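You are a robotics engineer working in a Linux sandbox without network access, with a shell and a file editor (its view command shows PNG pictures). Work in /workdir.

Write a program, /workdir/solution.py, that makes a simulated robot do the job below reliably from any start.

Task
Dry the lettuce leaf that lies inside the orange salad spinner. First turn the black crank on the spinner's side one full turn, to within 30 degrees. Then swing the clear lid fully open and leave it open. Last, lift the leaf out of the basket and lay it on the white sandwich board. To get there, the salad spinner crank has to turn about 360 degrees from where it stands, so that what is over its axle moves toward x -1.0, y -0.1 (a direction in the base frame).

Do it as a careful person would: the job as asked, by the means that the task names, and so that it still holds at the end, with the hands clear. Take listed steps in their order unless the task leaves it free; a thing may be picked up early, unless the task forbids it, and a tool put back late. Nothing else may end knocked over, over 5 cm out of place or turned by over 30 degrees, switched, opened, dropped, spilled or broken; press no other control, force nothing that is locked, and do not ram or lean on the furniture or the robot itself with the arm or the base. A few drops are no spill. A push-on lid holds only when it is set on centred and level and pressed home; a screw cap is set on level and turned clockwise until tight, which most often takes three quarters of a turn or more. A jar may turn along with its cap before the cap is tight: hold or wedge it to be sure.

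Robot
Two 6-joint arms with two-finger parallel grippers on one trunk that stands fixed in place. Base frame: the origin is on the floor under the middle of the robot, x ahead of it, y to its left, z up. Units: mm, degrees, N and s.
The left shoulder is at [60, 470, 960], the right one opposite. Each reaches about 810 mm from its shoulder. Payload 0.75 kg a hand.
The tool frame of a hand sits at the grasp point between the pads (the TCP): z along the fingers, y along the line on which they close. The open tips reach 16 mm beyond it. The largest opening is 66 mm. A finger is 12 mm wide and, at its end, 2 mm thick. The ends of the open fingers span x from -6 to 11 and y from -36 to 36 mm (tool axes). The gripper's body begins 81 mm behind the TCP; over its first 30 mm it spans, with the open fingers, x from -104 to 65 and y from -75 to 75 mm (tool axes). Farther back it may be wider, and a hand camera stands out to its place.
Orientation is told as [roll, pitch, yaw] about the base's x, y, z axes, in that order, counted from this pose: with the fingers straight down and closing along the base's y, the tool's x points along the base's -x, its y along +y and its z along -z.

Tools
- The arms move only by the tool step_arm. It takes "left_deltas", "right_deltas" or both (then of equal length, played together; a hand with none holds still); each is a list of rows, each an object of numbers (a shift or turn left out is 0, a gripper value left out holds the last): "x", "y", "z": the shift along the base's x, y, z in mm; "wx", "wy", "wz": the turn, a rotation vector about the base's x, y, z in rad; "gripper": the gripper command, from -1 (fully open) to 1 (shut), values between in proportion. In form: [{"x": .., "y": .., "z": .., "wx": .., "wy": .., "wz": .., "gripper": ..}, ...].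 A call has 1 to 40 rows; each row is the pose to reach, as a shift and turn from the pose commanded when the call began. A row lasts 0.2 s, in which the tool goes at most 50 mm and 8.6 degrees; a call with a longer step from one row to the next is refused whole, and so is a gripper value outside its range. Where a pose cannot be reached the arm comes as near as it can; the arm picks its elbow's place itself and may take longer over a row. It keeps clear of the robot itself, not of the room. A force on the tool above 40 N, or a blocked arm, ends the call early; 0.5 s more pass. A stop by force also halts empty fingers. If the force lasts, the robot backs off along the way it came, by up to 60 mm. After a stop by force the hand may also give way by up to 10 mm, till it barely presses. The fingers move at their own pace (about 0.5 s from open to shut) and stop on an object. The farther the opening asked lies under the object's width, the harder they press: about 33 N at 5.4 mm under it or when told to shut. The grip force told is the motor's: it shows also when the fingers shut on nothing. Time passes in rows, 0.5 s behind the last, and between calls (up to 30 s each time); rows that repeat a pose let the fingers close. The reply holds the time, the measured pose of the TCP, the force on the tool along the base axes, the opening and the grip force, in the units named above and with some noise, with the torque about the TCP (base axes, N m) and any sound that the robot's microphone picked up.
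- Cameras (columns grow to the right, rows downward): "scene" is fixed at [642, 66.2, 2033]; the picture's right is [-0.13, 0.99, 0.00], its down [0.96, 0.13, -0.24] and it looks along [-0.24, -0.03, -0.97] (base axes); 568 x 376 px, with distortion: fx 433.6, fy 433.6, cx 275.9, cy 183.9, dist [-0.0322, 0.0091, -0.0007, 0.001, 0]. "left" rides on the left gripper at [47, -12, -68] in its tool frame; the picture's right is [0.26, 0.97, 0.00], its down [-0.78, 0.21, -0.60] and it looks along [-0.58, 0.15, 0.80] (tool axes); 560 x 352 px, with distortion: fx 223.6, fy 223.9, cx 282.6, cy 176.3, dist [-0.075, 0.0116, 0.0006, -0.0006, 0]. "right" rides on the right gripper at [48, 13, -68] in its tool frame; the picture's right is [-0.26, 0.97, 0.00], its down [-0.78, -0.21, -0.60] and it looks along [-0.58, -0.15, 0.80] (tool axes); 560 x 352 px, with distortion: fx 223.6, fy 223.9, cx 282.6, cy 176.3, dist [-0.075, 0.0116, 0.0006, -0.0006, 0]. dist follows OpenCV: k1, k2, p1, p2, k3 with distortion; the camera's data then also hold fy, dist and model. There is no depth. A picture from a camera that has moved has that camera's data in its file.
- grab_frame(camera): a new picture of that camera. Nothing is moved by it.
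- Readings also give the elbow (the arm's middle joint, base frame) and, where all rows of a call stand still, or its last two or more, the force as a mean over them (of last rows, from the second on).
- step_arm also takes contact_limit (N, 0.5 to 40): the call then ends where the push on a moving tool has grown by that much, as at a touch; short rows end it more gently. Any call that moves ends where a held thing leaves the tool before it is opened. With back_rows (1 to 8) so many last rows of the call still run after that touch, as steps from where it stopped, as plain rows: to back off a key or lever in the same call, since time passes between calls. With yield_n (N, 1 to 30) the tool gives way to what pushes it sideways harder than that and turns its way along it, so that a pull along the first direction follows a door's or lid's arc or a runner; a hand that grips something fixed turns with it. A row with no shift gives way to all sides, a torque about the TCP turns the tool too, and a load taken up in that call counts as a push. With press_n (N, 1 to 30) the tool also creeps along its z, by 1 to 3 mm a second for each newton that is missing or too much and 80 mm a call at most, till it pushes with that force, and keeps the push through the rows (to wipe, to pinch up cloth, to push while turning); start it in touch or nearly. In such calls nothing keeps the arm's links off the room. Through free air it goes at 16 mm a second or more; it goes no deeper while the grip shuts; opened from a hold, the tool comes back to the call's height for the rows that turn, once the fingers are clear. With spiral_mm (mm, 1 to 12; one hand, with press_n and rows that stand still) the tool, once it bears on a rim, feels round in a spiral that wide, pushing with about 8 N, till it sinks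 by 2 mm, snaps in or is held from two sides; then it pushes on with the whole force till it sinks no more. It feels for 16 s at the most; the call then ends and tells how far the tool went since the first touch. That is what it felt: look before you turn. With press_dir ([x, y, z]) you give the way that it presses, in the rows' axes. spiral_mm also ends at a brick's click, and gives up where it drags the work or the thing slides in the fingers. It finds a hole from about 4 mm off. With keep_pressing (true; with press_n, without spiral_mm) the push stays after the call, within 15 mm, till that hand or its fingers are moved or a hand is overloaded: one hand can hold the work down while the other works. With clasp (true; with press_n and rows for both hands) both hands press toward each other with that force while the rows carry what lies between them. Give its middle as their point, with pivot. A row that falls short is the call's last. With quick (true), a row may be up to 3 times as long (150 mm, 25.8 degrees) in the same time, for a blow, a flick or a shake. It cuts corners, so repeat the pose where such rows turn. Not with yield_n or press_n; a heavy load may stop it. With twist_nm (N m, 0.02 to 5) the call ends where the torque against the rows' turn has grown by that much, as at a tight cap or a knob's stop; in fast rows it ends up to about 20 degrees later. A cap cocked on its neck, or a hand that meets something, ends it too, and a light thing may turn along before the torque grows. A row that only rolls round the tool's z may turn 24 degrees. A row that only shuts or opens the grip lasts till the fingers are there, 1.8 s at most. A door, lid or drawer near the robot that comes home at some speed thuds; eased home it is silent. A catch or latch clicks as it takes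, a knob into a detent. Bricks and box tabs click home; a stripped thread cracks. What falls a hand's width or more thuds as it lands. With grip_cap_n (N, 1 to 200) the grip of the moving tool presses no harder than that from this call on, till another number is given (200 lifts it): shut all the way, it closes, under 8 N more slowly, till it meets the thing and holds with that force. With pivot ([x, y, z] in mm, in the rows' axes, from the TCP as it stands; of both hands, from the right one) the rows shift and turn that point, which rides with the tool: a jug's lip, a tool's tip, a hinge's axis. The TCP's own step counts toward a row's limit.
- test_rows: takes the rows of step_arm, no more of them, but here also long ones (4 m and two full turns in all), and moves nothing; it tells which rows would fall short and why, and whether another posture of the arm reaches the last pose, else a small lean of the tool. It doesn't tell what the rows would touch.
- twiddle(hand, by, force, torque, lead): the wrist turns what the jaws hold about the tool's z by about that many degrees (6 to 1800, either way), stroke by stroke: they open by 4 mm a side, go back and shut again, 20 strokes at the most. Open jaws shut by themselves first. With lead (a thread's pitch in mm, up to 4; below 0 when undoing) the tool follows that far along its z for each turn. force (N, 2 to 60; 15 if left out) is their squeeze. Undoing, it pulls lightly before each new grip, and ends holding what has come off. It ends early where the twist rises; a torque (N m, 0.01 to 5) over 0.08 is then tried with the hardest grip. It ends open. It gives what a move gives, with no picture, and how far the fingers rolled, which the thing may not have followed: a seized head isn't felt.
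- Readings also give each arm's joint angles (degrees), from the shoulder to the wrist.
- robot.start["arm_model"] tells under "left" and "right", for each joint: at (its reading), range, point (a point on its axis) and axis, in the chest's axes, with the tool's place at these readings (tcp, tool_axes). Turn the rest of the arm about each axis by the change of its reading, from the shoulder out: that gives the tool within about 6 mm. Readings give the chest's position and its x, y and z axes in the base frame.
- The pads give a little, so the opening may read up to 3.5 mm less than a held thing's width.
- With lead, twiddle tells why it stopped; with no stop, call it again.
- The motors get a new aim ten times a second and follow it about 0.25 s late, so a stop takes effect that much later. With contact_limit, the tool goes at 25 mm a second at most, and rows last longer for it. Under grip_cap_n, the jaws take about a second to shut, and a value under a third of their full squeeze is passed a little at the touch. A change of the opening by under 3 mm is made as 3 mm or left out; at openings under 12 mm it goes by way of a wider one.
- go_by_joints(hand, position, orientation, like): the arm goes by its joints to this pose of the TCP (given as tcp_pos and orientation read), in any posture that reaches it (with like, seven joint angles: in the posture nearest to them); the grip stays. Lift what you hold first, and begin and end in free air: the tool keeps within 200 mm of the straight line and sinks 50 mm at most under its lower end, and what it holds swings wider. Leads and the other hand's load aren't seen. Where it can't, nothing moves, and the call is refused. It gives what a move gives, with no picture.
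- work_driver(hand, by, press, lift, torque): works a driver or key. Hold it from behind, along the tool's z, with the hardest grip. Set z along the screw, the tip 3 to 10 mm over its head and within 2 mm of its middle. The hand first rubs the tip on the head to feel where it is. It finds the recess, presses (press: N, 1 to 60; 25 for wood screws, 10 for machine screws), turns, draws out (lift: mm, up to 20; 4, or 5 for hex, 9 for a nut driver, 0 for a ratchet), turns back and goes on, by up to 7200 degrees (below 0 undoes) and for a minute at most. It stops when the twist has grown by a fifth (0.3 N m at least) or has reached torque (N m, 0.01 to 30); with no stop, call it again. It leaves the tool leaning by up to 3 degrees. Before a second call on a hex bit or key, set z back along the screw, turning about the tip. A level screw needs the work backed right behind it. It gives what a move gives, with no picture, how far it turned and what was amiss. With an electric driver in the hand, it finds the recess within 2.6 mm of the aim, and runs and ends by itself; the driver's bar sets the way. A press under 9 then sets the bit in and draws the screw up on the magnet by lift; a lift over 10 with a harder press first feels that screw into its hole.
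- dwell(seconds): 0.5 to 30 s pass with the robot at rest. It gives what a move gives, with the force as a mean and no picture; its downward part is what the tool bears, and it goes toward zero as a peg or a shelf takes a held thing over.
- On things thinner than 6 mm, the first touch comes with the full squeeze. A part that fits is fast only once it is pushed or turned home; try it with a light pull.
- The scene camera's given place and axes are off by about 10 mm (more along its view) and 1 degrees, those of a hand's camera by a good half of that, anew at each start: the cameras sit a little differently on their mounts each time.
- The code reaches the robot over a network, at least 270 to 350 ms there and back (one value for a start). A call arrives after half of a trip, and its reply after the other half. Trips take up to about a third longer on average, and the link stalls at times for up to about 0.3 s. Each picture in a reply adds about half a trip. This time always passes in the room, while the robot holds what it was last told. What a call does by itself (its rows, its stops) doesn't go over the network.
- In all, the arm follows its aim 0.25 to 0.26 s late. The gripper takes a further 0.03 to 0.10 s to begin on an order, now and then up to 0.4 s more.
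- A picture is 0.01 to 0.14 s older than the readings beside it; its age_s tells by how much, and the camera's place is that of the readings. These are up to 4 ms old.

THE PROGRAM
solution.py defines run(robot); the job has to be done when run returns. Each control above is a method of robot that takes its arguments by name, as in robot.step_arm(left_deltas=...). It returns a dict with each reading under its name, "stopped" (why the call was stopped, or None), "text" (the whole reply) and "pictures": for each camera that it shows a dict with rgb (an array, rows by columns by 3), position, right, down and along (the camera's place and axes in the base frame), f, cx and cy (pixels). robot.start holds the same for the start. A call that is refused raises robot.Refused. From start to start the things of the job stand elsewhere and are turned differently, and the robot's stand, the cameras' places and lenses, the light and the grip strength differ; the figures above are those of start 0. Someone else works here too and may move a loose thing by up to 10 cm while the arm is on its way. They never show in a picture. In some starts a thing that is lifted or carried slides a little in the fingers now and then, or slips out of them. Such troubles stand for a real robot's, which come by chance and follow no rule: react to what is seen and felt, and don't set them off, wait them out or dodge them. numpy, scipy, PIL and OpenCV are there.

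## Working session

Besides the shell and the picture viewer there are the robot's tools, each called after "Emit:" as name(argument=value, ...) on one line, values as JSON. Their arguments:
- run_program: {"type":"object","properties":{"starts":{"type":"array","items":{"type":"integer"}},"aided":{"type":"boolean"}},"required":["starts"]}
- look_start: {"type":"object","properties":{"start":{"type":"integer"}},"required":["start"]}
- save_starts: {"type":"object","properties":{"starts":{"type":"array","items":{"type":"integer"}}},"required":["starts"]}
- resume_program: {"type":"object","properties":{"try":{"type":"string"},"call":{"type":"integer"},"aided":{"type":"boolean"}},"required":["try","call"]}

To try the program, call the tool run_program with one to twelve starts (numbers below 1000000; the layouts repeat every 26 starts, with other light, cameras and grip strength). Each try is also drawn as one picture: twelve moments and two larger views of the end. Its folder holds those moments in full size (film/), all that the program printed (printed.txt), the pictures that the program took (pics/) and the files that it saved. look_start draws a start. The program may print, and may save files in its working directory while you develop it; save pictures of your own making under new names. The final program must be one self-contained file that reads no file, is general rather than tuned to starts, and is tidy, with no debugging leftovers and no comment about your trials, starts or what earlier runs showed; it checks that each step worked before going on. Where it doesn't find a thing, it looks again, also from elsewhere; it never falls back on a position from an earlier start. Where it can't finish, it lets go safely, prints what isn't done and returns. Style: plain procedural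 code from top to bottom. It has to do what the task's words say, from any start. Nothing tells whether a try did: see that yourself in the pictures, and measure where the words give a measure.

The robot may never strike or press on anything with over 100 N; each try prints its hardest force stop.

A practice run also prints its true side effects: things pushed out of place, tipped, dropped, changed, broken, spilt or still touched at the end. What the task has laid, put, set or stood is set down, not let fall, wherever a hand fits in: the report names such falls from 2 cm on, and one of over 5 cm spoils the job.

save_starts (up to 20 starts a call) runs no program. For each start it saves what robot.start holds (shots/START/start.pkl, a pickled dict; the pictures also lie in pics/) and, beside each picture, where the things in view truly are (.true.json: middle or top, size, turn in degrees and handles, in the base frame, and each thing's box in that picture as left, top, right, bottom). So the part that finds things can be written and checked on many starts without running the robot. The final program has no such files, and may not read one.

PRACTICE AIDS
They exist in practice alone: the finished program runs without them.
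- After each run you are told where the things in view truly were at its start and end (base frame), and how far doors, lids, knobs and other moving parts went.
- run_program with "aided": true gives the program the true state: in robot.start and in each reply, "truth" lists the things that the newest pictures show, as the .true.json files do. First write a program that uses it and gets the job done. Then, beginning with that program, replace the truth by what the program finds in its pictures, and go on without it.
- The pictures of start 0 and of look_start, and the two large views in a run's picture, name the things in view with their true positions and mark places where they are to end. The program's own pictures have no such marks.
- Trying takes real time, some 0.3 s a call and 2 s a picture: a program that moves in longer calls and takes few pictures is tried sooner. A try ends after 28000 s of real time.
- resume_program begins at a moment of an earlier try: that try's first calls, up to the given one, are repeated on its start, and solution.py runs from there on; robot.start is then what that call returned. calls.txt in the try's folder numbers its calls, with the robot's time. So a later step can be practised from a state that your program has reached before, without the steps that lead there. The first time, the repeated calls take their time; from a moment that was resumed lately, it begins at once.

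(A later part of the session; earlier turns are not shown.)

```bash
cd /workdir && cat src/d_see.py
```

```text
# ---------------------------------------------------------------- outlines in pictures

ORANGE, DARK, GREEN = range(3)


def solid(frame, tone, contrast, slack, points, above=-np.inf, open_top=False):
    """A convex part: its faces, and points along its edges with the two faces that meet there.

    It is told from its background by a step of about contrast in the given tone, and its shape
    is good to slack mm. With open_top, the near rim counts as its outline.
    """
    hull = ConvexHull(points)
    edges = []
    for face, corners in enumerate(hull.simplices):
        for k, other in enumerate(hull.neighbors[face]):
            first, second = hull.equations[[face, other], :3]
            if other > face and first @ second < 0.9999:
                a, b = hull.points[np.delete(corners, k)]
                count = int(length(b - a) / (2 * slack + 1)) + 1
                edges += [(a + (i + 0.5) / count * (b - a), unit(b - a), first, second)
                          for i in range(count)]
    edges = np.array(edges)
    return {"frame": frame, "tone": tone, "contrast": contrast, "slack": slack,
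            "open_top": open_top, "edges": edges[edges[:, 0, 2] > above],
            "faces": np.unique(hull.equations.round(5), axis=0)}


BOWL_WALL = ((115, 0), (137.5, 40), (143.5, 100))
FINGER_END = np.vstack([block((-1.3, 8.6), (0.1, 1.8), (16,)),
                        [(-12.2, 3, -16), (15, 1, -16), (15.1, 15.6, -16), (-7, 15.6, -16)]])
FINGER_ROOT = np.vstack([block((-12, 16), (2.5, 16), (-14,)),
                         block((-28, 31), (4, 29), (-45, -70))])
LEAF_SHAPE = np.array([(55 * u, v * (36 - 19.5 * u**2), 12 * v**2 + 6.5 * u**2 - 5)
                       for u in np.linspace(-1, 1, 9) for v in np.linspace(-1, 1, 5)])
PARTS = {
    "bowl": solid("spinner", ORANGE, 0.15, 1.0, rings(*BOWL_WALL, (151.4, 180), (151.4, 184)), 45),
    "open bowl": solid("spinner", ORANGE, 0.3, 0.7, rings(*BOWL_WALL, (149, 174)), 45),
    "rim": solid("spinner", ORANGE, 0.35, 1.0, rings((146, 160), (151.4, 174.1)), 174, True),
    "disc": solid("lid", ORANGE, 0.1, 1.0, rings((151.4, 174), (151.4, 185))),
    "knob": solid("lid", ORANGE, 0.35, 0.3, rings((17.7, 203.2), (17.7, 218.1), x=KNOB_X)),
    "stem": solid("lid", ORANGE, 0.35, 0.3, rings((7.8, 183), (7.8, 205), x=KNOB_X), 184),
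    "hinge": solid("spinner", ORANGE, 0.35, 0.7, block((147, 175), (-24.5, 24.5), (103, 188))),
    "gearbox": solid("spinner", DARK, 0.5, 1.0, block((-23.7, 23.7), (-172.6, -142), (0, 160)), 10),
    "arm": solid("crank", DARK, 1, 1, block((-7, 7), (-7, 2), (-10, 77)), np.inf),
    "handle": solid("crank", DARK, 0.5, 0.4,
                    rings((11.5, -7), (11.5, -75), x=CRANK_RADIUS)[:, [1, 2, 0]]),
    "deck": solid("base", DARK, 1, 1, block((-215, 178), (-595, 595), (785, 845)), np.inf),
    "leaf": solid("leaf", GREEN, 0.2, 1.0, LEAF_SHAPE),
    "finger +": solid("finger +", DARK, 0.5, 0.2, FINGER_END, -12),
    "finger -": solid("finger -", DARK, 0.5, 0.2, FINGER_END * [1, -1, 1], -12),
    "root +": solid("finger +", DARK, 1, 1, FINGER_ROOT, np.inf),
    "root -": solid("finger -", DARK, 1, 1, FINGER_ROOT * [1, -1, 1], np.inf),
}
FINGERS = ("finger +", "finger -", "root +", "root -")
FITTINGS = ("knob", "stem", "hinge", "gearbox", "arm", "handle")


def spinner_parts(x):
    return FITTINGS + (("open bowl",) if x[AT["lid"]][0] > 3 else ("bowl", "rim"))


def picture_axes(picture):
    axes = np.array([picture["right"], picture["down"], picture["along"]], float)
    return Rotation.from_matrix(axes.T).as_matrix()


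def make_view(job, camera, picture):
    rgb = cv2.GaussianBlur(np.asarray(picture["rgb"], np.float32), (0, 0), 0.6)
    red, green, blue = np.moveaxis(np.log(rgb + 12), -1, 0)
    tones = [red - blue, -np.log(np.minimum(rgb.max(-1), 160) + 25),
             green - (red + blue) / 2 - np.maximum(red - green, 0) * 2]
    view = {"camera": camera, "picture": picture, "rgb": rgb, "tones": tones, "slopes": {},
            "fingers": FINGERS if camera in HANDS else (),
            "arms": [arm_balls(job, hand, read_joints(job, hand))
                     for hand in HANDS if hand != camera]}
    if camera in HANDS:
        offset, axes = view["mount"] = job["mount"][camera]
        R = picture_axes(picture) @ axes.T
        view["joints"] = arm_joints(camera, np.array(picture["position"]) - R @ offset, R)
        view["opening"] = job["reply"][camera + "_opening"]
    return view


def frames(x, view):
    """The origin and axes of each moving frame, as the camera of this view has them."""
    origin, axes = pose_of(x)
    lid = x[AT["lid"]][0]
    leaf, leaf_axes = pose_of(x, "leaf")
    poses = {"spinner": (np.zeros(3), np.eye(3)),
             "crank": (AXLE, turn("y", -x[AT["crank"]][0])),
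             "lid": (with_lid(lid, np.zeros(3)), turn("y", lid)),
             "leaf": (leaf, leaf_axes @ turn("x", x[AT["roll of the leaf"]][0]))}
    poses = {name: (origin + axes @ p, axes @ R) for name, (p, R) in poses.items()}
    poses["base"] = (np.zeros(3), np.eye(3))
    camera = view["camera"]
    if camera in HANDS:
        p, R = tool_pose(x, camera, view["joints"])
        error = x[AT[camera + " mount"]]
        eye, sight = p + R @ view["mount"][0], R @ view["mount"][1]
        poses["finger +"] = (p + R[:, 1] * view["opening"] / 2, R)
        poses["finger -"] = (p - R[:, 1] * view["opening"] / 2, R)
    else:
        error = x[AT["scene"]]
        eye, sight = np.array(view["picture"]["position"]), picture_axes(view["picture"])
    eye, sight = eye + sight @ error[:3], sight @ from_vector(error[3:])
    return {name: ((p - eye) @ sight, sight.T @ R) for name, (p, R) in poses.items()}


def to_pixels(picture, C):
    depth = np.maximum(C[..., 2], 0.4 * length(C[..., :2]))
    a, b = C[..., 0] / depth, C[..., 1] / depth
    k1, k2, p1, p2, k3 = picture.get("dist", np.zeros(5))
    r2 = a * a + b * b
    bulge = 1 + r2 * (k1 + r2 * (k2 + r2 * k3))
    u = a * bulge + 2 * p1 * a * b + p2 * (r2 + 2 * a * a)
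    v = b * bulge + 2 * p2 * a * b + p1 * (r2 + 2 * b * b)
    return np.stack([picture["f"] * u + picture["cx"],
                     picture.get("fy", picture["f"]) * v + picture["cy"]], -1)


def in_picture(view, pixels, border=3):
    size = np.array(view["rgb"].shape[1::-1])
    return ((pixels > border) & (pixels < size - 1 - border)).all(-1)


def hidden(C, part, pose):
    """Which points, given in the camera's frame, lie in or behind a part."""
    normals = part["faces"][:, :3] @ pose[1].T
    at_eye = part["faces"][:, 3] - normals @ pose[0] - 1.0
    rate = C @ normals.T
    crossing = -at_eye / np.where(abs(rate) > 1e-9, rate, 1e-9)
    return np.where(rate < 0, crossing, 0).max(1) < np.where(rate >= 0, crossing, 1).min(1)


def in_sight(C, view, poses, blockers):
    """Which points, given in the camera's frame, neither an arm nor a named part hides."""
    seen = np.ones(len(C), bool)
    for name in blockers:
        seen &= ~hidden(C, PARTS[name], poses[PARTS[name]["frame"]])
    for centres, radii in view["arms"]:
        centres = poses["base"][0] + centres @ poses["base"][1].T
        along = unit(C) @ centres.T
        nearest = np.clip(along, 0, length(C)[:, None])
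        seen &= (length(centres)**2 + nearest * (nearest - 2 * along) > (radii + 12)**2).all(1)
    return seen


def outline(x, view, names):
    """The visible outline points of the named parts, a few pixels apart."""
    poses, picture = frames(x, view), view["picture"]
    pieces = []
    for name in names:
        part = PARTS[name]
        origin, axes = poses[part["frame"]]
        point, along, first, second = np.moveaxis(part["edges"], 1, 0)
        facing = [(((point + origin @ axes) * normal).sum(1) < 0)
                  & ~(part["open_top"] & (normal[:, 2] > 0.99)) for normal in (first, second)]
        onward = (second - first) * np.where(facing[0], 1, -1)[:, None]
        C = origin + point @ axes.T
        pixels = to_pixels(picture, C)
        kept = np.flatnonzero((facing[0] != facing[1]) & in_picture(view, pixels))
        kept = kept[np.unique((pixels[kept] // 4) @ [1, 1000], return_index=True)[1]]
        clear = {name, "rim", {"rim": "bowl", "leaf": "open bowl"}.get(name)}
        if part["frame"] != "lid":
            clear.add("disc")
        kept = kept[in_sight(C[kept], view, poses, set(names + view["fingers"]) - clear)]
        kept = kept[::len(kept) // 70 + 1]
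        front = np.where(facing[0][:, None], first, second)[kept]
        onward = unit(onward[kept] - front * (onward[kept] * front).sum(1, keepdims=True))
        tangent, outward = (to_pixels(picture, C[kept] + 0.05 * step @ axes.T) - pixels[kept]
                            for step in (along[kept], onward))
        normal = unit(tangent[:, ::-1] * [1, -1])
        normal *= np.where((normal * outward).sum(1, keepdims=True) < 0, -1, 1)
        piece = {key: np.full(len(kept), part[key]) for key in ("frame", "tone", "contrast")}
        piece.update(name=np.full(len(kept), name), point=point[kept], normal=normal,
                     count=np.full(len(kept), len(kept)),
                     slack=part["slack"] * picture["f"] / C[kept, 2])
        pieces.append(piece)
    return {key: np.concatenate([piece[key] for piece in pieces]) for key in pieces[0]}


def project(x, view, points):
    C = np.zeros_like(points["point"])
    for frame, (origin, axes) in frames(x, view).items():
        own = points["frame"] == frame
        C[own] = origin + points["point"][own] @ axes.T
    return to_pixels(view["picture"], C)


def linearise(x, view, points):
    """The points' pixels, and how they move with each number of the estimate."""
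    pixels = project(x, view, points)
    J = np.zeros(pixels.shape + (len(x),))
    for name, place in AT.items():
        if name.startswith(view["camera"]) or not name.startswith(HANDS + ("scene",)):
            for k in range(place.start, place.stop):
                J[..., k] = (project(x + 0.01 * np.eye(len(x))[k], view, points) - pixels) / 0.01
    return pixels, J


def sample(image, pixels):
    pixels = np.asarray(pixels, np.float32)
    return cv2.remap(image, pixels[..., 0], pixels[..., 1], cv2.INTER_LINEAR)


def edge_score(view, points, pixels, blur):
    """From 0 to 1, how well the picture shows each point's edge at each of its trial pixels."""
    score = np.zeros(pixels.shape[:2], np.float32)
    for tone in np.unique(points["tone"]):
        if (tone, blur) not in view["slopes"]:
            smooth = cv2.GaussianBlur(view["tones"][tone], (0, 0), blur)
            view["slopes"][tone, blur] = np.dstack(np.gradient(smooth)[::-1]) * 2.5 * (blur + 0.6)
        own = points["tone"] == tone
        slope = sample(view["slopes"][tone, blur], pixels[own])
        normal = points["normal"][own, None].astype(np.float32)
        step = -slope[..., 0] * normal[..., 0] - slope[..., 1] * normal[..., 1]
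        step = np.maximum(step, 0)
        aligned = step**2 / (slope[..., 0]**2 + slope[..., 1]**2 + 1e-9)
        score[own] = aligned**2 * step / np.hypot(step, points["contrast"][own, None])
    return score


def search(x, P, view, names, seed):
    """Try many estimates within the spread P, and narrow in on those that suit the picture."""
    points = outline(x, view, names)
    if len(points["name"]) < 8:
        return x
    pixels, J = linearise(x, view, points)
    root = np.linalg.cholesky(P)
    sizes, ways = np.linalg.svd(J.reshape(-1, len(x)) @ root, full_matrices=False)[1:]
    ways = root @ ways[:10].T
    reach = sizes[0] / np.sqrt(len(pixels))
    random = np.random.default_rng(seed)
    trials = random.normal(size=(2500, 10)) * random.uniform(0.4, 1.6, (2500, 1))
    trials[0] = 0
    for blur in (8, 6, 4, 4, 3, 2, 2):
        if blur > max(0.7 * reach, 2):
            continue
        moved = pixels[:, None] + np.swapaxes(J @ ways @ trials.T, 1, 2)
        merit = 6 / np.sqrt(points["count"] + 20) @ edge_score(view, points, moved, blur)
        best = trials[np.argsort(0.5 * (trials**2).sum(1) - merit)[:25]]
        mates = random.integers(0, 25, (3, 700))
        trials = np.vstack([best, best[mates[0] // 2] + 0.45 * (best[mates[1]] - best[mates[2]])])
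    return x + ways @ trials[0]


def nearest_edges(view, points, pixels, width):
    """How far along its normal each point's edge lies, and how clear it is."""
    steps = np.arange(-2 * width, 2 * width + 0.1, 0.5)
    normal = points["normal"][:, None]
    score = edge_score(view, points, pixels[:, None] + steps[:, None] * normal, 1)
    peak = np.zeros(score.shape, bool)
    peak[:, 1:-1] = (score[:, 1:-1] >= score[:, :-2]) & (score[:, 1:-1] > score[:, 2:])
    pick = (score**2 * peak / (1 + (steps / width)**2)).argmax(1)
    across = steps[pick, None] + np.arange(-2.5, 2.6, 0.5)
    colour = sample(view["rgb"], pixels[:, None] + across[..., None] * normal)
    jump = colour[:, :1] - colour[:, -1:]
    inside = np.clip(((colour - colour[:, -1:]) * jump).sum(2) / ((jump**2).sum(2) + 1), 0, 1)
    return steps[pick] + 0.5 * (inside - 0.5).sum(1), (score * peak)[np.arange(len(pick)), pick]


def refine(prior, P, x, view, names):
    """Iterated Kalman update from the start x: the estimate, its spread and how well it fits.

    A part's fit is the number of its outline points that lie on an edge, and of all in view.
    """
    knowledge = np.linalg.inv(P)
    for width in (4, 3, 2, 1.5):
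        points = outline(x, view, names)
        if len(points["name"]) < 8:
            return {"x": prior, "P": P, "fits": dict.fromkeys(names, np.zeros(2)), "merit": -1e6}
        pixels, J = linearise(x, view, points)
        miss, clear = nearest_edges(view, points, pixels, width)
        H = (J * points["normal"][..., None]).sum(1)
        noise = 0.4**2 + points["slack"]**2
        step = np.zeros_like(x)
        for _ in range(4):
            rest = (miss - H @ step)**2 / (noise + (0.4 * width)**2)
            weight = clear**2 / (noise * (1 + points["count"] / 8) * (1 + rest / 2)**2)
            total = knowledge + (H.T * weight) @ H
            step = np.linalg.solve(total, (H.T * weight) @ miss + knowledge @ (prior - x))
        x = x + step
    good = (clear > 0.35) & (rest < 3)
    fits = {name: np.array([good[points["name"] == name].sum(), (points["name"] == name).sum()])
            for name in names}
    merit = (sum(6 * found / np.sqrt(seen + 20) for found, seen in fits.values())
             - 0.5 * (x - prior) @ knowledge @ (x - prior))
    P = np.linalg.inv(total)
    return {"x": x, "P": (P + P.T) / 2, "fits": fits, "merit": merit}
```

```bash
cd /workdir && cat src/e_find.py src/f_crank.py
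```

```text
# ---------------------------------------------------------------- finding things

def loosened(P, name, spread):
    """The covariance P with more doubt about one thing."""
    P = P.copy()
    P[AT[name], AT[name]] += np.diag(np.square(spread))
    return P


def renewed(P, name, spread):
    """The covariance P with all that it knew about one thing replaced."""
    P = P.copy()
    P[AT[name]] = P[:, AT[name]] = 0
    return loosened(P, name, spread)


def guessed(x, name, value):
    x = x.copy()
    x[AT[name]] = value
    return x


def doubt(job, name, spread):
    job["P"] = loosened(job["P"], name, spread)


def assume(job, name, value, spread):
    job["x"], job["P"] = guessed(job["x"], name, value), renewed(job["P"], name, spread)


def fit(x, P, view, names, searches=2):
    """The best of a direct fit and some searches."""
    starts = [x] + [search(x, P, view, names, seed) for seed in range(searches)]
    return max((refine(x, P, start, view, names) for start in starts), key=lambda r: r["merit"])


def share(result, *names):
    """The share of these parts' outline that a fit has found in the picture."""
    good, seen = sum(result["fits"][name] for name in names)
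    return good / (seen + 3)


def accept(job, result):
    job["x"], job["P"] = result["x"], result["P"]


def take_view(job, camera):
    """A new picture. The farther a hand has moved since its last, the less is known of its play."""
    view = make_view(job, camera, job["robot"].grab_frame(camera=camera)["pictures"][camera])
    if camera in HANDS:
        play = camera + " play"
        kept = np.exp(-length(view["joints"] - job["last look"][camera]) / 60)
        job["last look"][camera] = view["joints"]
        job["x"][AT[play]] *= kept
        job["P"][AT[play]] *= kept
        job["P"][:, AT[play]] *= kept
        doubt(job, play, np.sqrt(1 - kept**2) * np.array(SPREAD[play]))
    return view


def calibrate_cameras(job):
    """Fit each hand camera's mount to its fingers, in the mean of pictures from several poses."""
    wrist_turns = ((-35, 60), (-65, -30), (-20, -70), (-50, 120), (-80, 40), (0, 90), (-40, -120))
    for hand in HANDS:
        release(job, hand)
        pictures = [job["robot"].start["pictures"][hand]["rgb"]]
        for wrist_turn in wrist_turns:
            goal = job["home"][hand] + np.r_[0, 0, 0, 0, wrist_turn]
            follow(job, hand, joint_path([read_joints(job, hand), goal]))
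            picture = job["robot"].grab_frame(camera=hand)["pictures"][hand]
            pictures.append(picture["rgb"])
            view = make_view(job, hand, dict(picture, rgb=np.mean(pictures, 0)))
            result = fit(job["x"], job["P"], view, FINGERS, 4)
            found = min(share(result, "finger +"), share(result, "finger -"))
            if found > 0.86 and len(pictures) > 2:
                break
        if not park(job, hand) or found < 0.7:
            return False
        accept(job, result)
    return True


def track(job, view, extra=()):
    """Update the estimate from a view and return the fit; None if the spinner was not seen."""
    names = spinner_parts(job["x"]) + extra
    result = fit(job["x"], loosened(job["P"], "spinner", [0.5, 0.5, 0, 0.15]), view, names)
    if share(result, *names) < 0.7:
        moved = fit(job["x"], loosened(job["P"], "spinner", [25, 25, 0, 8]), view, names, 3)
        if moved["merit"] > result["merit"] + 12 and share(moved, *names) > 0.6:
            result = moved
    if share(result, *names) < 0.5 and view["camera"] == "scene":
        result = find_spinner(job, view) or result
    if share(result, *names) < 0.42:
        return None
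    accept(job, result)
    return result


def look(job, hand, extra=()):
    """Track with the scene camera and then with a hand's, and return the hand's fit."""
    track(job, take_view(job, "scene"))
    return track(job, take_view(job, hand), extra)


def points_at(x, view, frame, pixels, height):
    """Where the rays through some pixels meet a level plane of a frame."""
    picture = view["picture"]
    lens = np.array([[picture["f"], 0, picture["cx"]],
                     [0, picture.get("fy", picture["f"]), picture["cy"]], [0, 0, 1]])
    flat = cv2.undistortPoints(np.array(pixels, float)[:, None], lens,
                               np.array(picture.get("dist", np.zeros(5)), float))[:, 0]
    origin, axes = frames(x, view)[frame]
    eye, rays = -origin @ axes, np.c_[flat, np.ones(len(flat))] @ axes
    return eye + rays * (height - eye[2]) / np.minimum(rays[:, 2:], -1e-3)


def seen_at(x, view, image, points):
    """An image's values at a grid of points in the spinner's frame; 0 outside the picture."""
    origin, axes = frames(x, view)["spinner"]
    return sample(image, to_pixels(view["picture"], origin + points @ axes.T))


def ring_contrast(x, view, middles, radius):
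    """How clearly the picture shows a level circle round each of many points of the base frame."""
    origin, axes = frames(x, view)["base"]
    on, off = (to_pixels(view["picture"], origin + (middles[:, None] + rings((r, 0))) @ axes.T)
               for r in (radius, radius + 1))
    smooth = cv2.GaussianBlur(view["tones"][ORANGE], (0, 0), 1.0)
    step = 2.5 * unit(off - on)
    jump = abs(sample(smooth, on - step) - sample(smooth, on + step))
    return np.where(in_picture(view, on), jump / np.hypot(jump, 0.15), 0.2).mean(1)


def best_places(places, scores, count, apart):
    chosen = []
    for _ in range(count):
        chosen.append(places[scores.argmax()])
        scores = np.where(length(places - chosen[-1]) < apart, -np.inf, scores)
    return chosen


def best_guesses(guesses, view, names, count):
    """The estimates whose outlines lie nearest to edges in the picture."""
    merits = []
    for x in guesses:
        points = outline(x, view, names)
        score = edge_score(view, points, project(x, view, points)[:, None], 3)[:, 0]
        merits.append((score / np.sqrt(points["count"] + 20)).sum())
    return [guesses[k] for k in np.argsort(merits)[-count:]]


def find_spinner(job, view):
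    """Search a whole picture for the bowl's round top, then for its turn: a fit, or None."""
    x, names = job["x"], spinner_parts(job["x"])
    rows, columns = view["rgb"].shape[:2]
    grid = np.mgrid[0:columns:3, 0:rows:3].reshape(2, -1).T
    tops = points_at(x, view, "base", grid[::len(grid) // 32000 + 1], pose_of(x)[0][2] + LID_TOP)
    tops = tops[length(tops[:, :2]) < 1300]
    if not len(tops):
        return None
    scores = ring_contrast(x, view, tops, BOWL_RADIUS) - 0.6 * ring_contrast(x, view, tops, 60)
    P = loosened(job["P"], "spinner", [15, 15, 0, 6])
    results = []
    for place in best_places(tops - [0, 0, LID_TOP], scores, 5, 40):
        turned = [guessed(x, "spinner", np.r_[place, angle]) for angle in range(-180, 180, 8)]
        results += [fit(guess, P, view, names, 1) for guess in best_guesses(turned, view, names, 2)]
    result = max(results, key=lambda r: sum(share(r, name) for name in names))
    found = share(result, *names) > 0.55 and share(result, *FITTINGS) > 0.45
    return result if found else None


def green_mask(view):
    green = cv2.GaussianBlur(view["tones"][GREEN], (0, 0), 1.0)
    mask = (green > np.median(green).clip(0, 0.15) + 0.25).astype(np.uint8)
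    return cv2.morphologyEx(mask, cv2.MORPH_CLOSE, np.ones((5, 5)))


def table_image(x, view):
    """The picture's log colours, and a layer that is 0 at the robot, the spinner and the leaf."""
    rows, columns = view["rgb"].shape[:2]
    grid, poses = np.mgrid[1.5:columns:4, 1.5:rows:4].T, frames(x, view)
    origin, axes = poses["spinner"]
    C = origin + points_at(x, view, "spinner", grid.reshape(-1, 2), BOARD_TOP) @ axes.T
    seen = in_sight(C, view, poses, spinner_parts(x) + view["fingers"] + ("disc", "deck"))
    seen = cv2.resize(seen.reshape(grid.shape[:2]).astype(np.float32), (columns, rows))
    seen = cv2.erode(seen * (1 - green_mask(view)), np.ones((7, 7)), borderValue=0)
    return np.dstack([np.log(view["rgb"] + 12), seen])


def table_marks(top):
    """Where a map of the table is seen, is dark, and has straight edges across x and across y."""
    colour, seen = top[..., :3], top[..., 3]
    bright = colour.mean(2)
    marks = [np.ones_like(seen), bright < np.percentile(np.r_[bright[seen > 0.5], 0], 80) - 0.45]
    slopes = np.gradient(colour, axis=(0, 1))
    for axis, piece in enumerate(((13, 1), (1, 13))):
        steady = length(cv2.blur(slopes[axis], piece))
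        rough = length(cv2.blur(abs(slopes[1 - axis]), piece))
        marks.append(steady**2 / (steady**2 + 4 * rough**2 + 0.007**2))
    return np.array(marks) * seen


def board_scores(marks, long, wide):
    """How well each cell of a map is the middle of a plain, pale face with straight sides."""
    seen, dark, across_x, across_y = marks / np.maximum(marks[0], 1)
    ends = cv2.blur(across_x + 0.25 * (1 - seen), (2 * wide - 15, 1))
    sides = cv2.blur(across_y + 0.25 * (1 - seen), (1, 2 * long - 15))
    flaws = cv2.blur(0.5 * dark + 0.35 * (across_x + across_y), (2 * wide - 5, 2 * long - 5))
    rim = sum(np.roll(ends, way * long, 0) + np.roll(sides, way * wide, 1) for way in (-1, 1))
    return rim / 4 - flaws


def find_board(job, views, needed=0.55):
    """Search maps of the table beside the crank, turned step by step, for the board."""
    x, cell = job["x"], 5
    images = [table_image(x, view) for view in views]
    grid = np.moveaxis(np.mgrid[-420:421:cell, -280:281:cell, 0:1][..., 0], 0, -1)
    long, wide = (BOARD_HALF / cell).astype(int)
    inner = np.s_[long:-long, wide:-wide]
    places, scores = [], []
    for angle in np.arange(-30, 31, 1.5):
        points = BESIDE_CRANK + grid @ turn("z", angle).T
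        marks = sum(table_marks(seen_at(x, *pair, points)) for pair in zip(views, images))
        scores.append(board_scores(marks, long, wide)[inner].ravel())
        places.append(np.c_[points[inner].reshape(-1, 3), np.full(len(scores[-1]), angle)])
    places, scores = np.vstack(places), np.hstack(scores)
    k = np.argmax(scores + 0.05 * (length(places - x[AT["board"]]) < 10))
    if scores[k] > needed:
        assume(job, "board", places[k], SPREAD["board"])
    return scores[k] > needed


def board_margin(x, points, ends=0):
    """How far inside the board's edge points of the spinner's frame lie."""
    origin, axes = pose_of(x, "board")
    return (BOARD_HALF - [ends, 0] - abs((points - origin) @ axes)[..., :2]).min(-1)


def leaf_corners(leaf):
    corners = block(*np.outer(LEAF_HALF, [-1, 1]))
    return leaf[..., None, :3] + corners @ flip(turn("z", leaf[..., 3]))


def leaf_margin(x, leaf):
    """How far a leaf lies inside the part of the board that is clear of its handle ends."""
    return board_margin(x, leaf_corners(leaf), 25).min(-1)


def can_rest(x, height):
    """Whether the leaf is over the ground of that height: the basket's floor, board or table."""
    middle, axes = pose_of(x, "leaf")
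    if length(middle[:2]) < BASKET_RADIUS:
        return height == BASKET_FLOOR
    overlap = board_margin(x, middle + LEAF_SHAPE @ axes.T).max()
    return (height == BOARD_TOP and overlap > -8) or (height == 0 and overlap < 12)


def lying_guesses(x, view, mask, near):
    """Estimates, either way up, whose flat leaf covers the most green near a point."""
    grid = np.moveaxis(np.mgrid[-105:106:3, -105:106:3, 9:10][..., 0], 0, -1)
    from_above = seen_at(x, view, mask - 0.35, near + grid)
    covered = []
    for angle in range(0, 180, 10):
        along, across, _ = np.moveaxis(grid @ turn("z", angle), -1, 0)
        shape = (abs(along) < 55) & (abs(across) < 36 - 19.5 * (along / 55)**2)
        covered.append(cv2.filter2D(from_above, -1, 1.0 * shape, borderType=cv2.BORDER_CONSTANT))
    k, i, j = np.unravel_index(np.argmax(covered), np.shape(covered))
    before = x[AT["leaf"]][3]
    angle = before + (10 * k - before + 90) % 180 - 90
    x = guessed(x, "leaf", np.r_[near[:2] + grid[i, j, :2], near[2], angle])
    return [guessed(x, "roll of the leaf", roll) for roll in (0, 180)]


def standing_guesses(x, view, near):
    """Estimates whose leaf stands on a long edge at a point, turned to suit the picture."""
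    x = guessed(x, "roll of the leaf", 90)
    turned = [guessed(x, "leaf", np.r_[near, angle]) for angle in range(0, 360, 10)]
    return best_guesses(turned, view, ("leaf",), 4)


def find_leaf(job, view, needed=0.5, lying=True):
    """Fit the leaf's outline to each green patch near the spinner, and keep the best."""
    x, mask = job["x"], green_mask(view)
    stats, middles = cv2.connectedComponentsWithStats(mask)[2:]
    P = renewed(job["P"], "leaf", [6, 6, 1, 8])
    results = []
    for k in 1 + np.argsort(-stats[1:, cv2.CC_STAT_AREA])[:6]:
        for height in (BASKET_FLOOR, BOARD_TOP, 0):
            level = height + LEAF_HALF[2 if lying else 1]
            near = points_at(x, view, "spinner", middles[[k]], level)[0]
            if stats[k, cv2.CC_STAT_AREA] < 40 or length(near) > 700:
                continue
            guesses = (lying_guesses(x, view, mask, near) if lying
                       else standing_guesses(x, view, near))
            results += [fit(guess, P, view, ("leaf",)) for guess in guesses
                        if can_rest(guess, height)]
    results = [result for result in results if share(result, "leaf") > needed]
    if results:
        accept(job, max(results, key=lambda r: r["merit"]))
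    return bool(results)


def overlook(job, hand, target, distance, steep=50, seed=0):
    """Park the other hand, and bring this one's camera to look down on a target."""
    random = np.random.default_rng(seed)
    R = aimed(*random.uniform([-180, 20, -180], [180, 90, 180], (8000, 3)).T)
    offset, axes = job["mount"][hand]
    sight = R @ axes @ unit(np.array([0, -0.3, 1]))
    q = joints_for(job, hand, target - distance * sight - R @ offset, R)
    q = q[(ease(q) > 8) & (-sight[:, 2] > np.sin(np.radians(steep)))]
    q = q[np.argsort(length(q - read_joints(job, hand)))[:200]]
    q = q[clearance(job, hand, q) > 45]
    other = HANDS[hand == "left"]
    return len(q) > 0 and park(job, other) and travel(job, hand, q[0])


def survey(job, hand):
    """Have a hand's camera find the spinner from above, from other places if need be."""
    for seed, (distance, steep) in enumerate(((300, 50), (260, 65), (340, 35))):
        if overlook(job, hand, np.array([-20, -70, LID_TOP]), distance, steep, seed):
            track(job, take_view(job, "scene"))
            view = take_view(job, hand)
            result = track(job, view) or find_spinner(job, view)
            if result:
                accept(job, result)
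                job["hand"] = hand
                return True
    return False


def locate_spinner(job):
    """Find the spinner for the first time: in the scene, or else with the hands' cameras."""
    for camera, swing in (("scene", 0), ("scene", 0), ("left", -35), ("right", 35),
                          ("left", 30), ("right", -30)):
        if swing:
            follow(job, camera, joint_path([read_joints(job, camera),
                                            job["home"][camera] + [swing, 0, -20, 0, 0, 0]]))
        result = find_spinner(job, take_view(job, camera))
        if result:
            accept(job, result)
            return True
    return False


# ---------------------------------------------------------------- the crank

STAND_OFF = 48.0


def stroke_poses(start, sweeps, first, carry, short):
    """Tool poses that hold the handle while the crank turns on from start by each of sweeps.

    The handle does not spin on its pin, so from its first axes the tool turns along by the
    share carry. Where reach is scarce it stays short of the handle, and holds it nearer the tips.
    """
    R = turn("y", -carry * sweeps) @ first
    return AXLE + turn("y", -start - sweeps) @ [0, -50, CRANK_RADIUS] - short * R[..., 2], R


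def plan_stroke(job, wanted):
    """The hand, grip (first axes, carry, short) and sweep of the best next stroke, or None."""
    start = job["x"][AT["crank"]][0]
    sweeps = np.linspace(0, wanted / np.ceil(wanted / 125), 13)
    choices = np.mgrid[-40:91:10, -180:180:10, -90:91:180, 0.5:1.1:0.25]
    lean, swing, roll, carry = choices.reshape(4, -1)
    first = turn("y", -swing) @ turn("x", lean) @ DOWN @ turn("z", roll)
    options = []
    for hand, short in [(hand, short) for hand in HANDS for short in (0, 8)]:
        p, R = stroke_poses(start, sweeps, first[:, None], carry[:, None], short)
        on, off = (joints_for(job, hand, p - back * R[..., 2], R) for back in (0, STAND_OFF))
        room = np.minimum(ease(on), ease(off)) + 0.25 * short
        room[:, 1:][abs(np.diff(on, axis=1)).max(2) > 2.2 * sweeps[1]] = -1
        room = np.minimum.accumulate(room, 1)
        usable = np.flatnonzero(room[:, 2] > 0)
        gap, gap_off = (clearance(job, hand, q[usable], ("handle",), start + sweeps)
                        for q in (on, off))
        gap = np.minimum(np.minimum.accumulate(gap, 1), np.minimum(gap_off, gap_off[:, :1]))
        detour = abs(off[:, 0] - read_joints(job, hand)).max(1)
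        for k, free in zip(usable, gap):
            for end in np.flatnonzero((room[k] > 0) & (free > 9))[2:]:
                merit = (sweeps[end] * carry[k] + 2 * min(room[k, end], 14)
                         + 1.5 * min(free[end], 20) - 0.12 * detour[k] - 4 * short
                         + 25 * (hand == job["hand"]))
                options.append((merit, hand, short, k, end))
    if not options:
        return None
    _, hand, short, k, end = max(options)
    return hand, (first[k], carry[k], short), sweeps[end]


def make_stroke(job, hand, grip, sweep, goal):
    """Take the handle, turn the crank on by sweep but not past goal, and let go again."""
    p, R = stroke_poses(job["x"][AT["crank"]][0], 0, *grip)
    if not travel(job, hand, joints_for(job, hand, p - STAND_OFF * R[:, 2], R)):
        return False
    doubt(job, "crank", [2])
    seen = look(job, hand)
    p, R = stroke_poses(job["x"][AT["crank"]][0], 0, *grip)
    if not seen or length(p - STAND_OFF * R[:, 2] - read_pose(job, hand)[0]) > 22:
        return False
    turned = False
    if glide(job, hand, p, R, 8):
        track(job, take_view(job, hand))
        start = job["x"][AT["crank"]][0]
        sweep = goal - start if goal - start < sweep + 6 else sweep
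        p, R = stroke_poses(start, np.linspace(0, sweep, int(abs(sweep) / 3.5) + 2), *grip)
        if glide(job, hand, p[0], R[0]) and 15 < set_grip(job, hand, 0, FIRM) < 32:
            turned = follow(job, hand, joints_for(job, hand, p, R))
            x, _, z = (read_pose(job, hand)[0] - AXLE) @ turn("y", -start)
            assume(job, "crank", start + np.degrees(np.arctan2(-x, z)), [4])
    set_grip(job, hand, OPEN, FIRM)
    doubt(job, "spinner", [3, 3, 0, 1])
    p, R = read_pose(job, hand)
    glide(job, hand, p - STAND_OFF * R[:, 2], R)
    return bool(look(job, hand)) and turned


def turn_crank(job):
    """Turn the crank once round, stroke by stroke, measuring its angle after each."""
    stroke = plan_stroke(job, 360)
    if not stroke or not survey(job, stroke[0]):
        return False
    goal = job["x"][AT["crank"]][0] + 360
    for _ in range(20):
        wanted = goal - job["x"][AT["crank"]][0]
        stroke = wanted > 8 and plan_stroke(job, wanted)
        if not stroke:
            break
        if stroke[0] != job["hand"] or not make_stroke(job, *stroke, goal):
            doubt(job, "crank", [5])
            if not survey(job, stroke[0]):
                return False
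    return abs(goal - job["x"][AT["crank"]][0]) < 25
```

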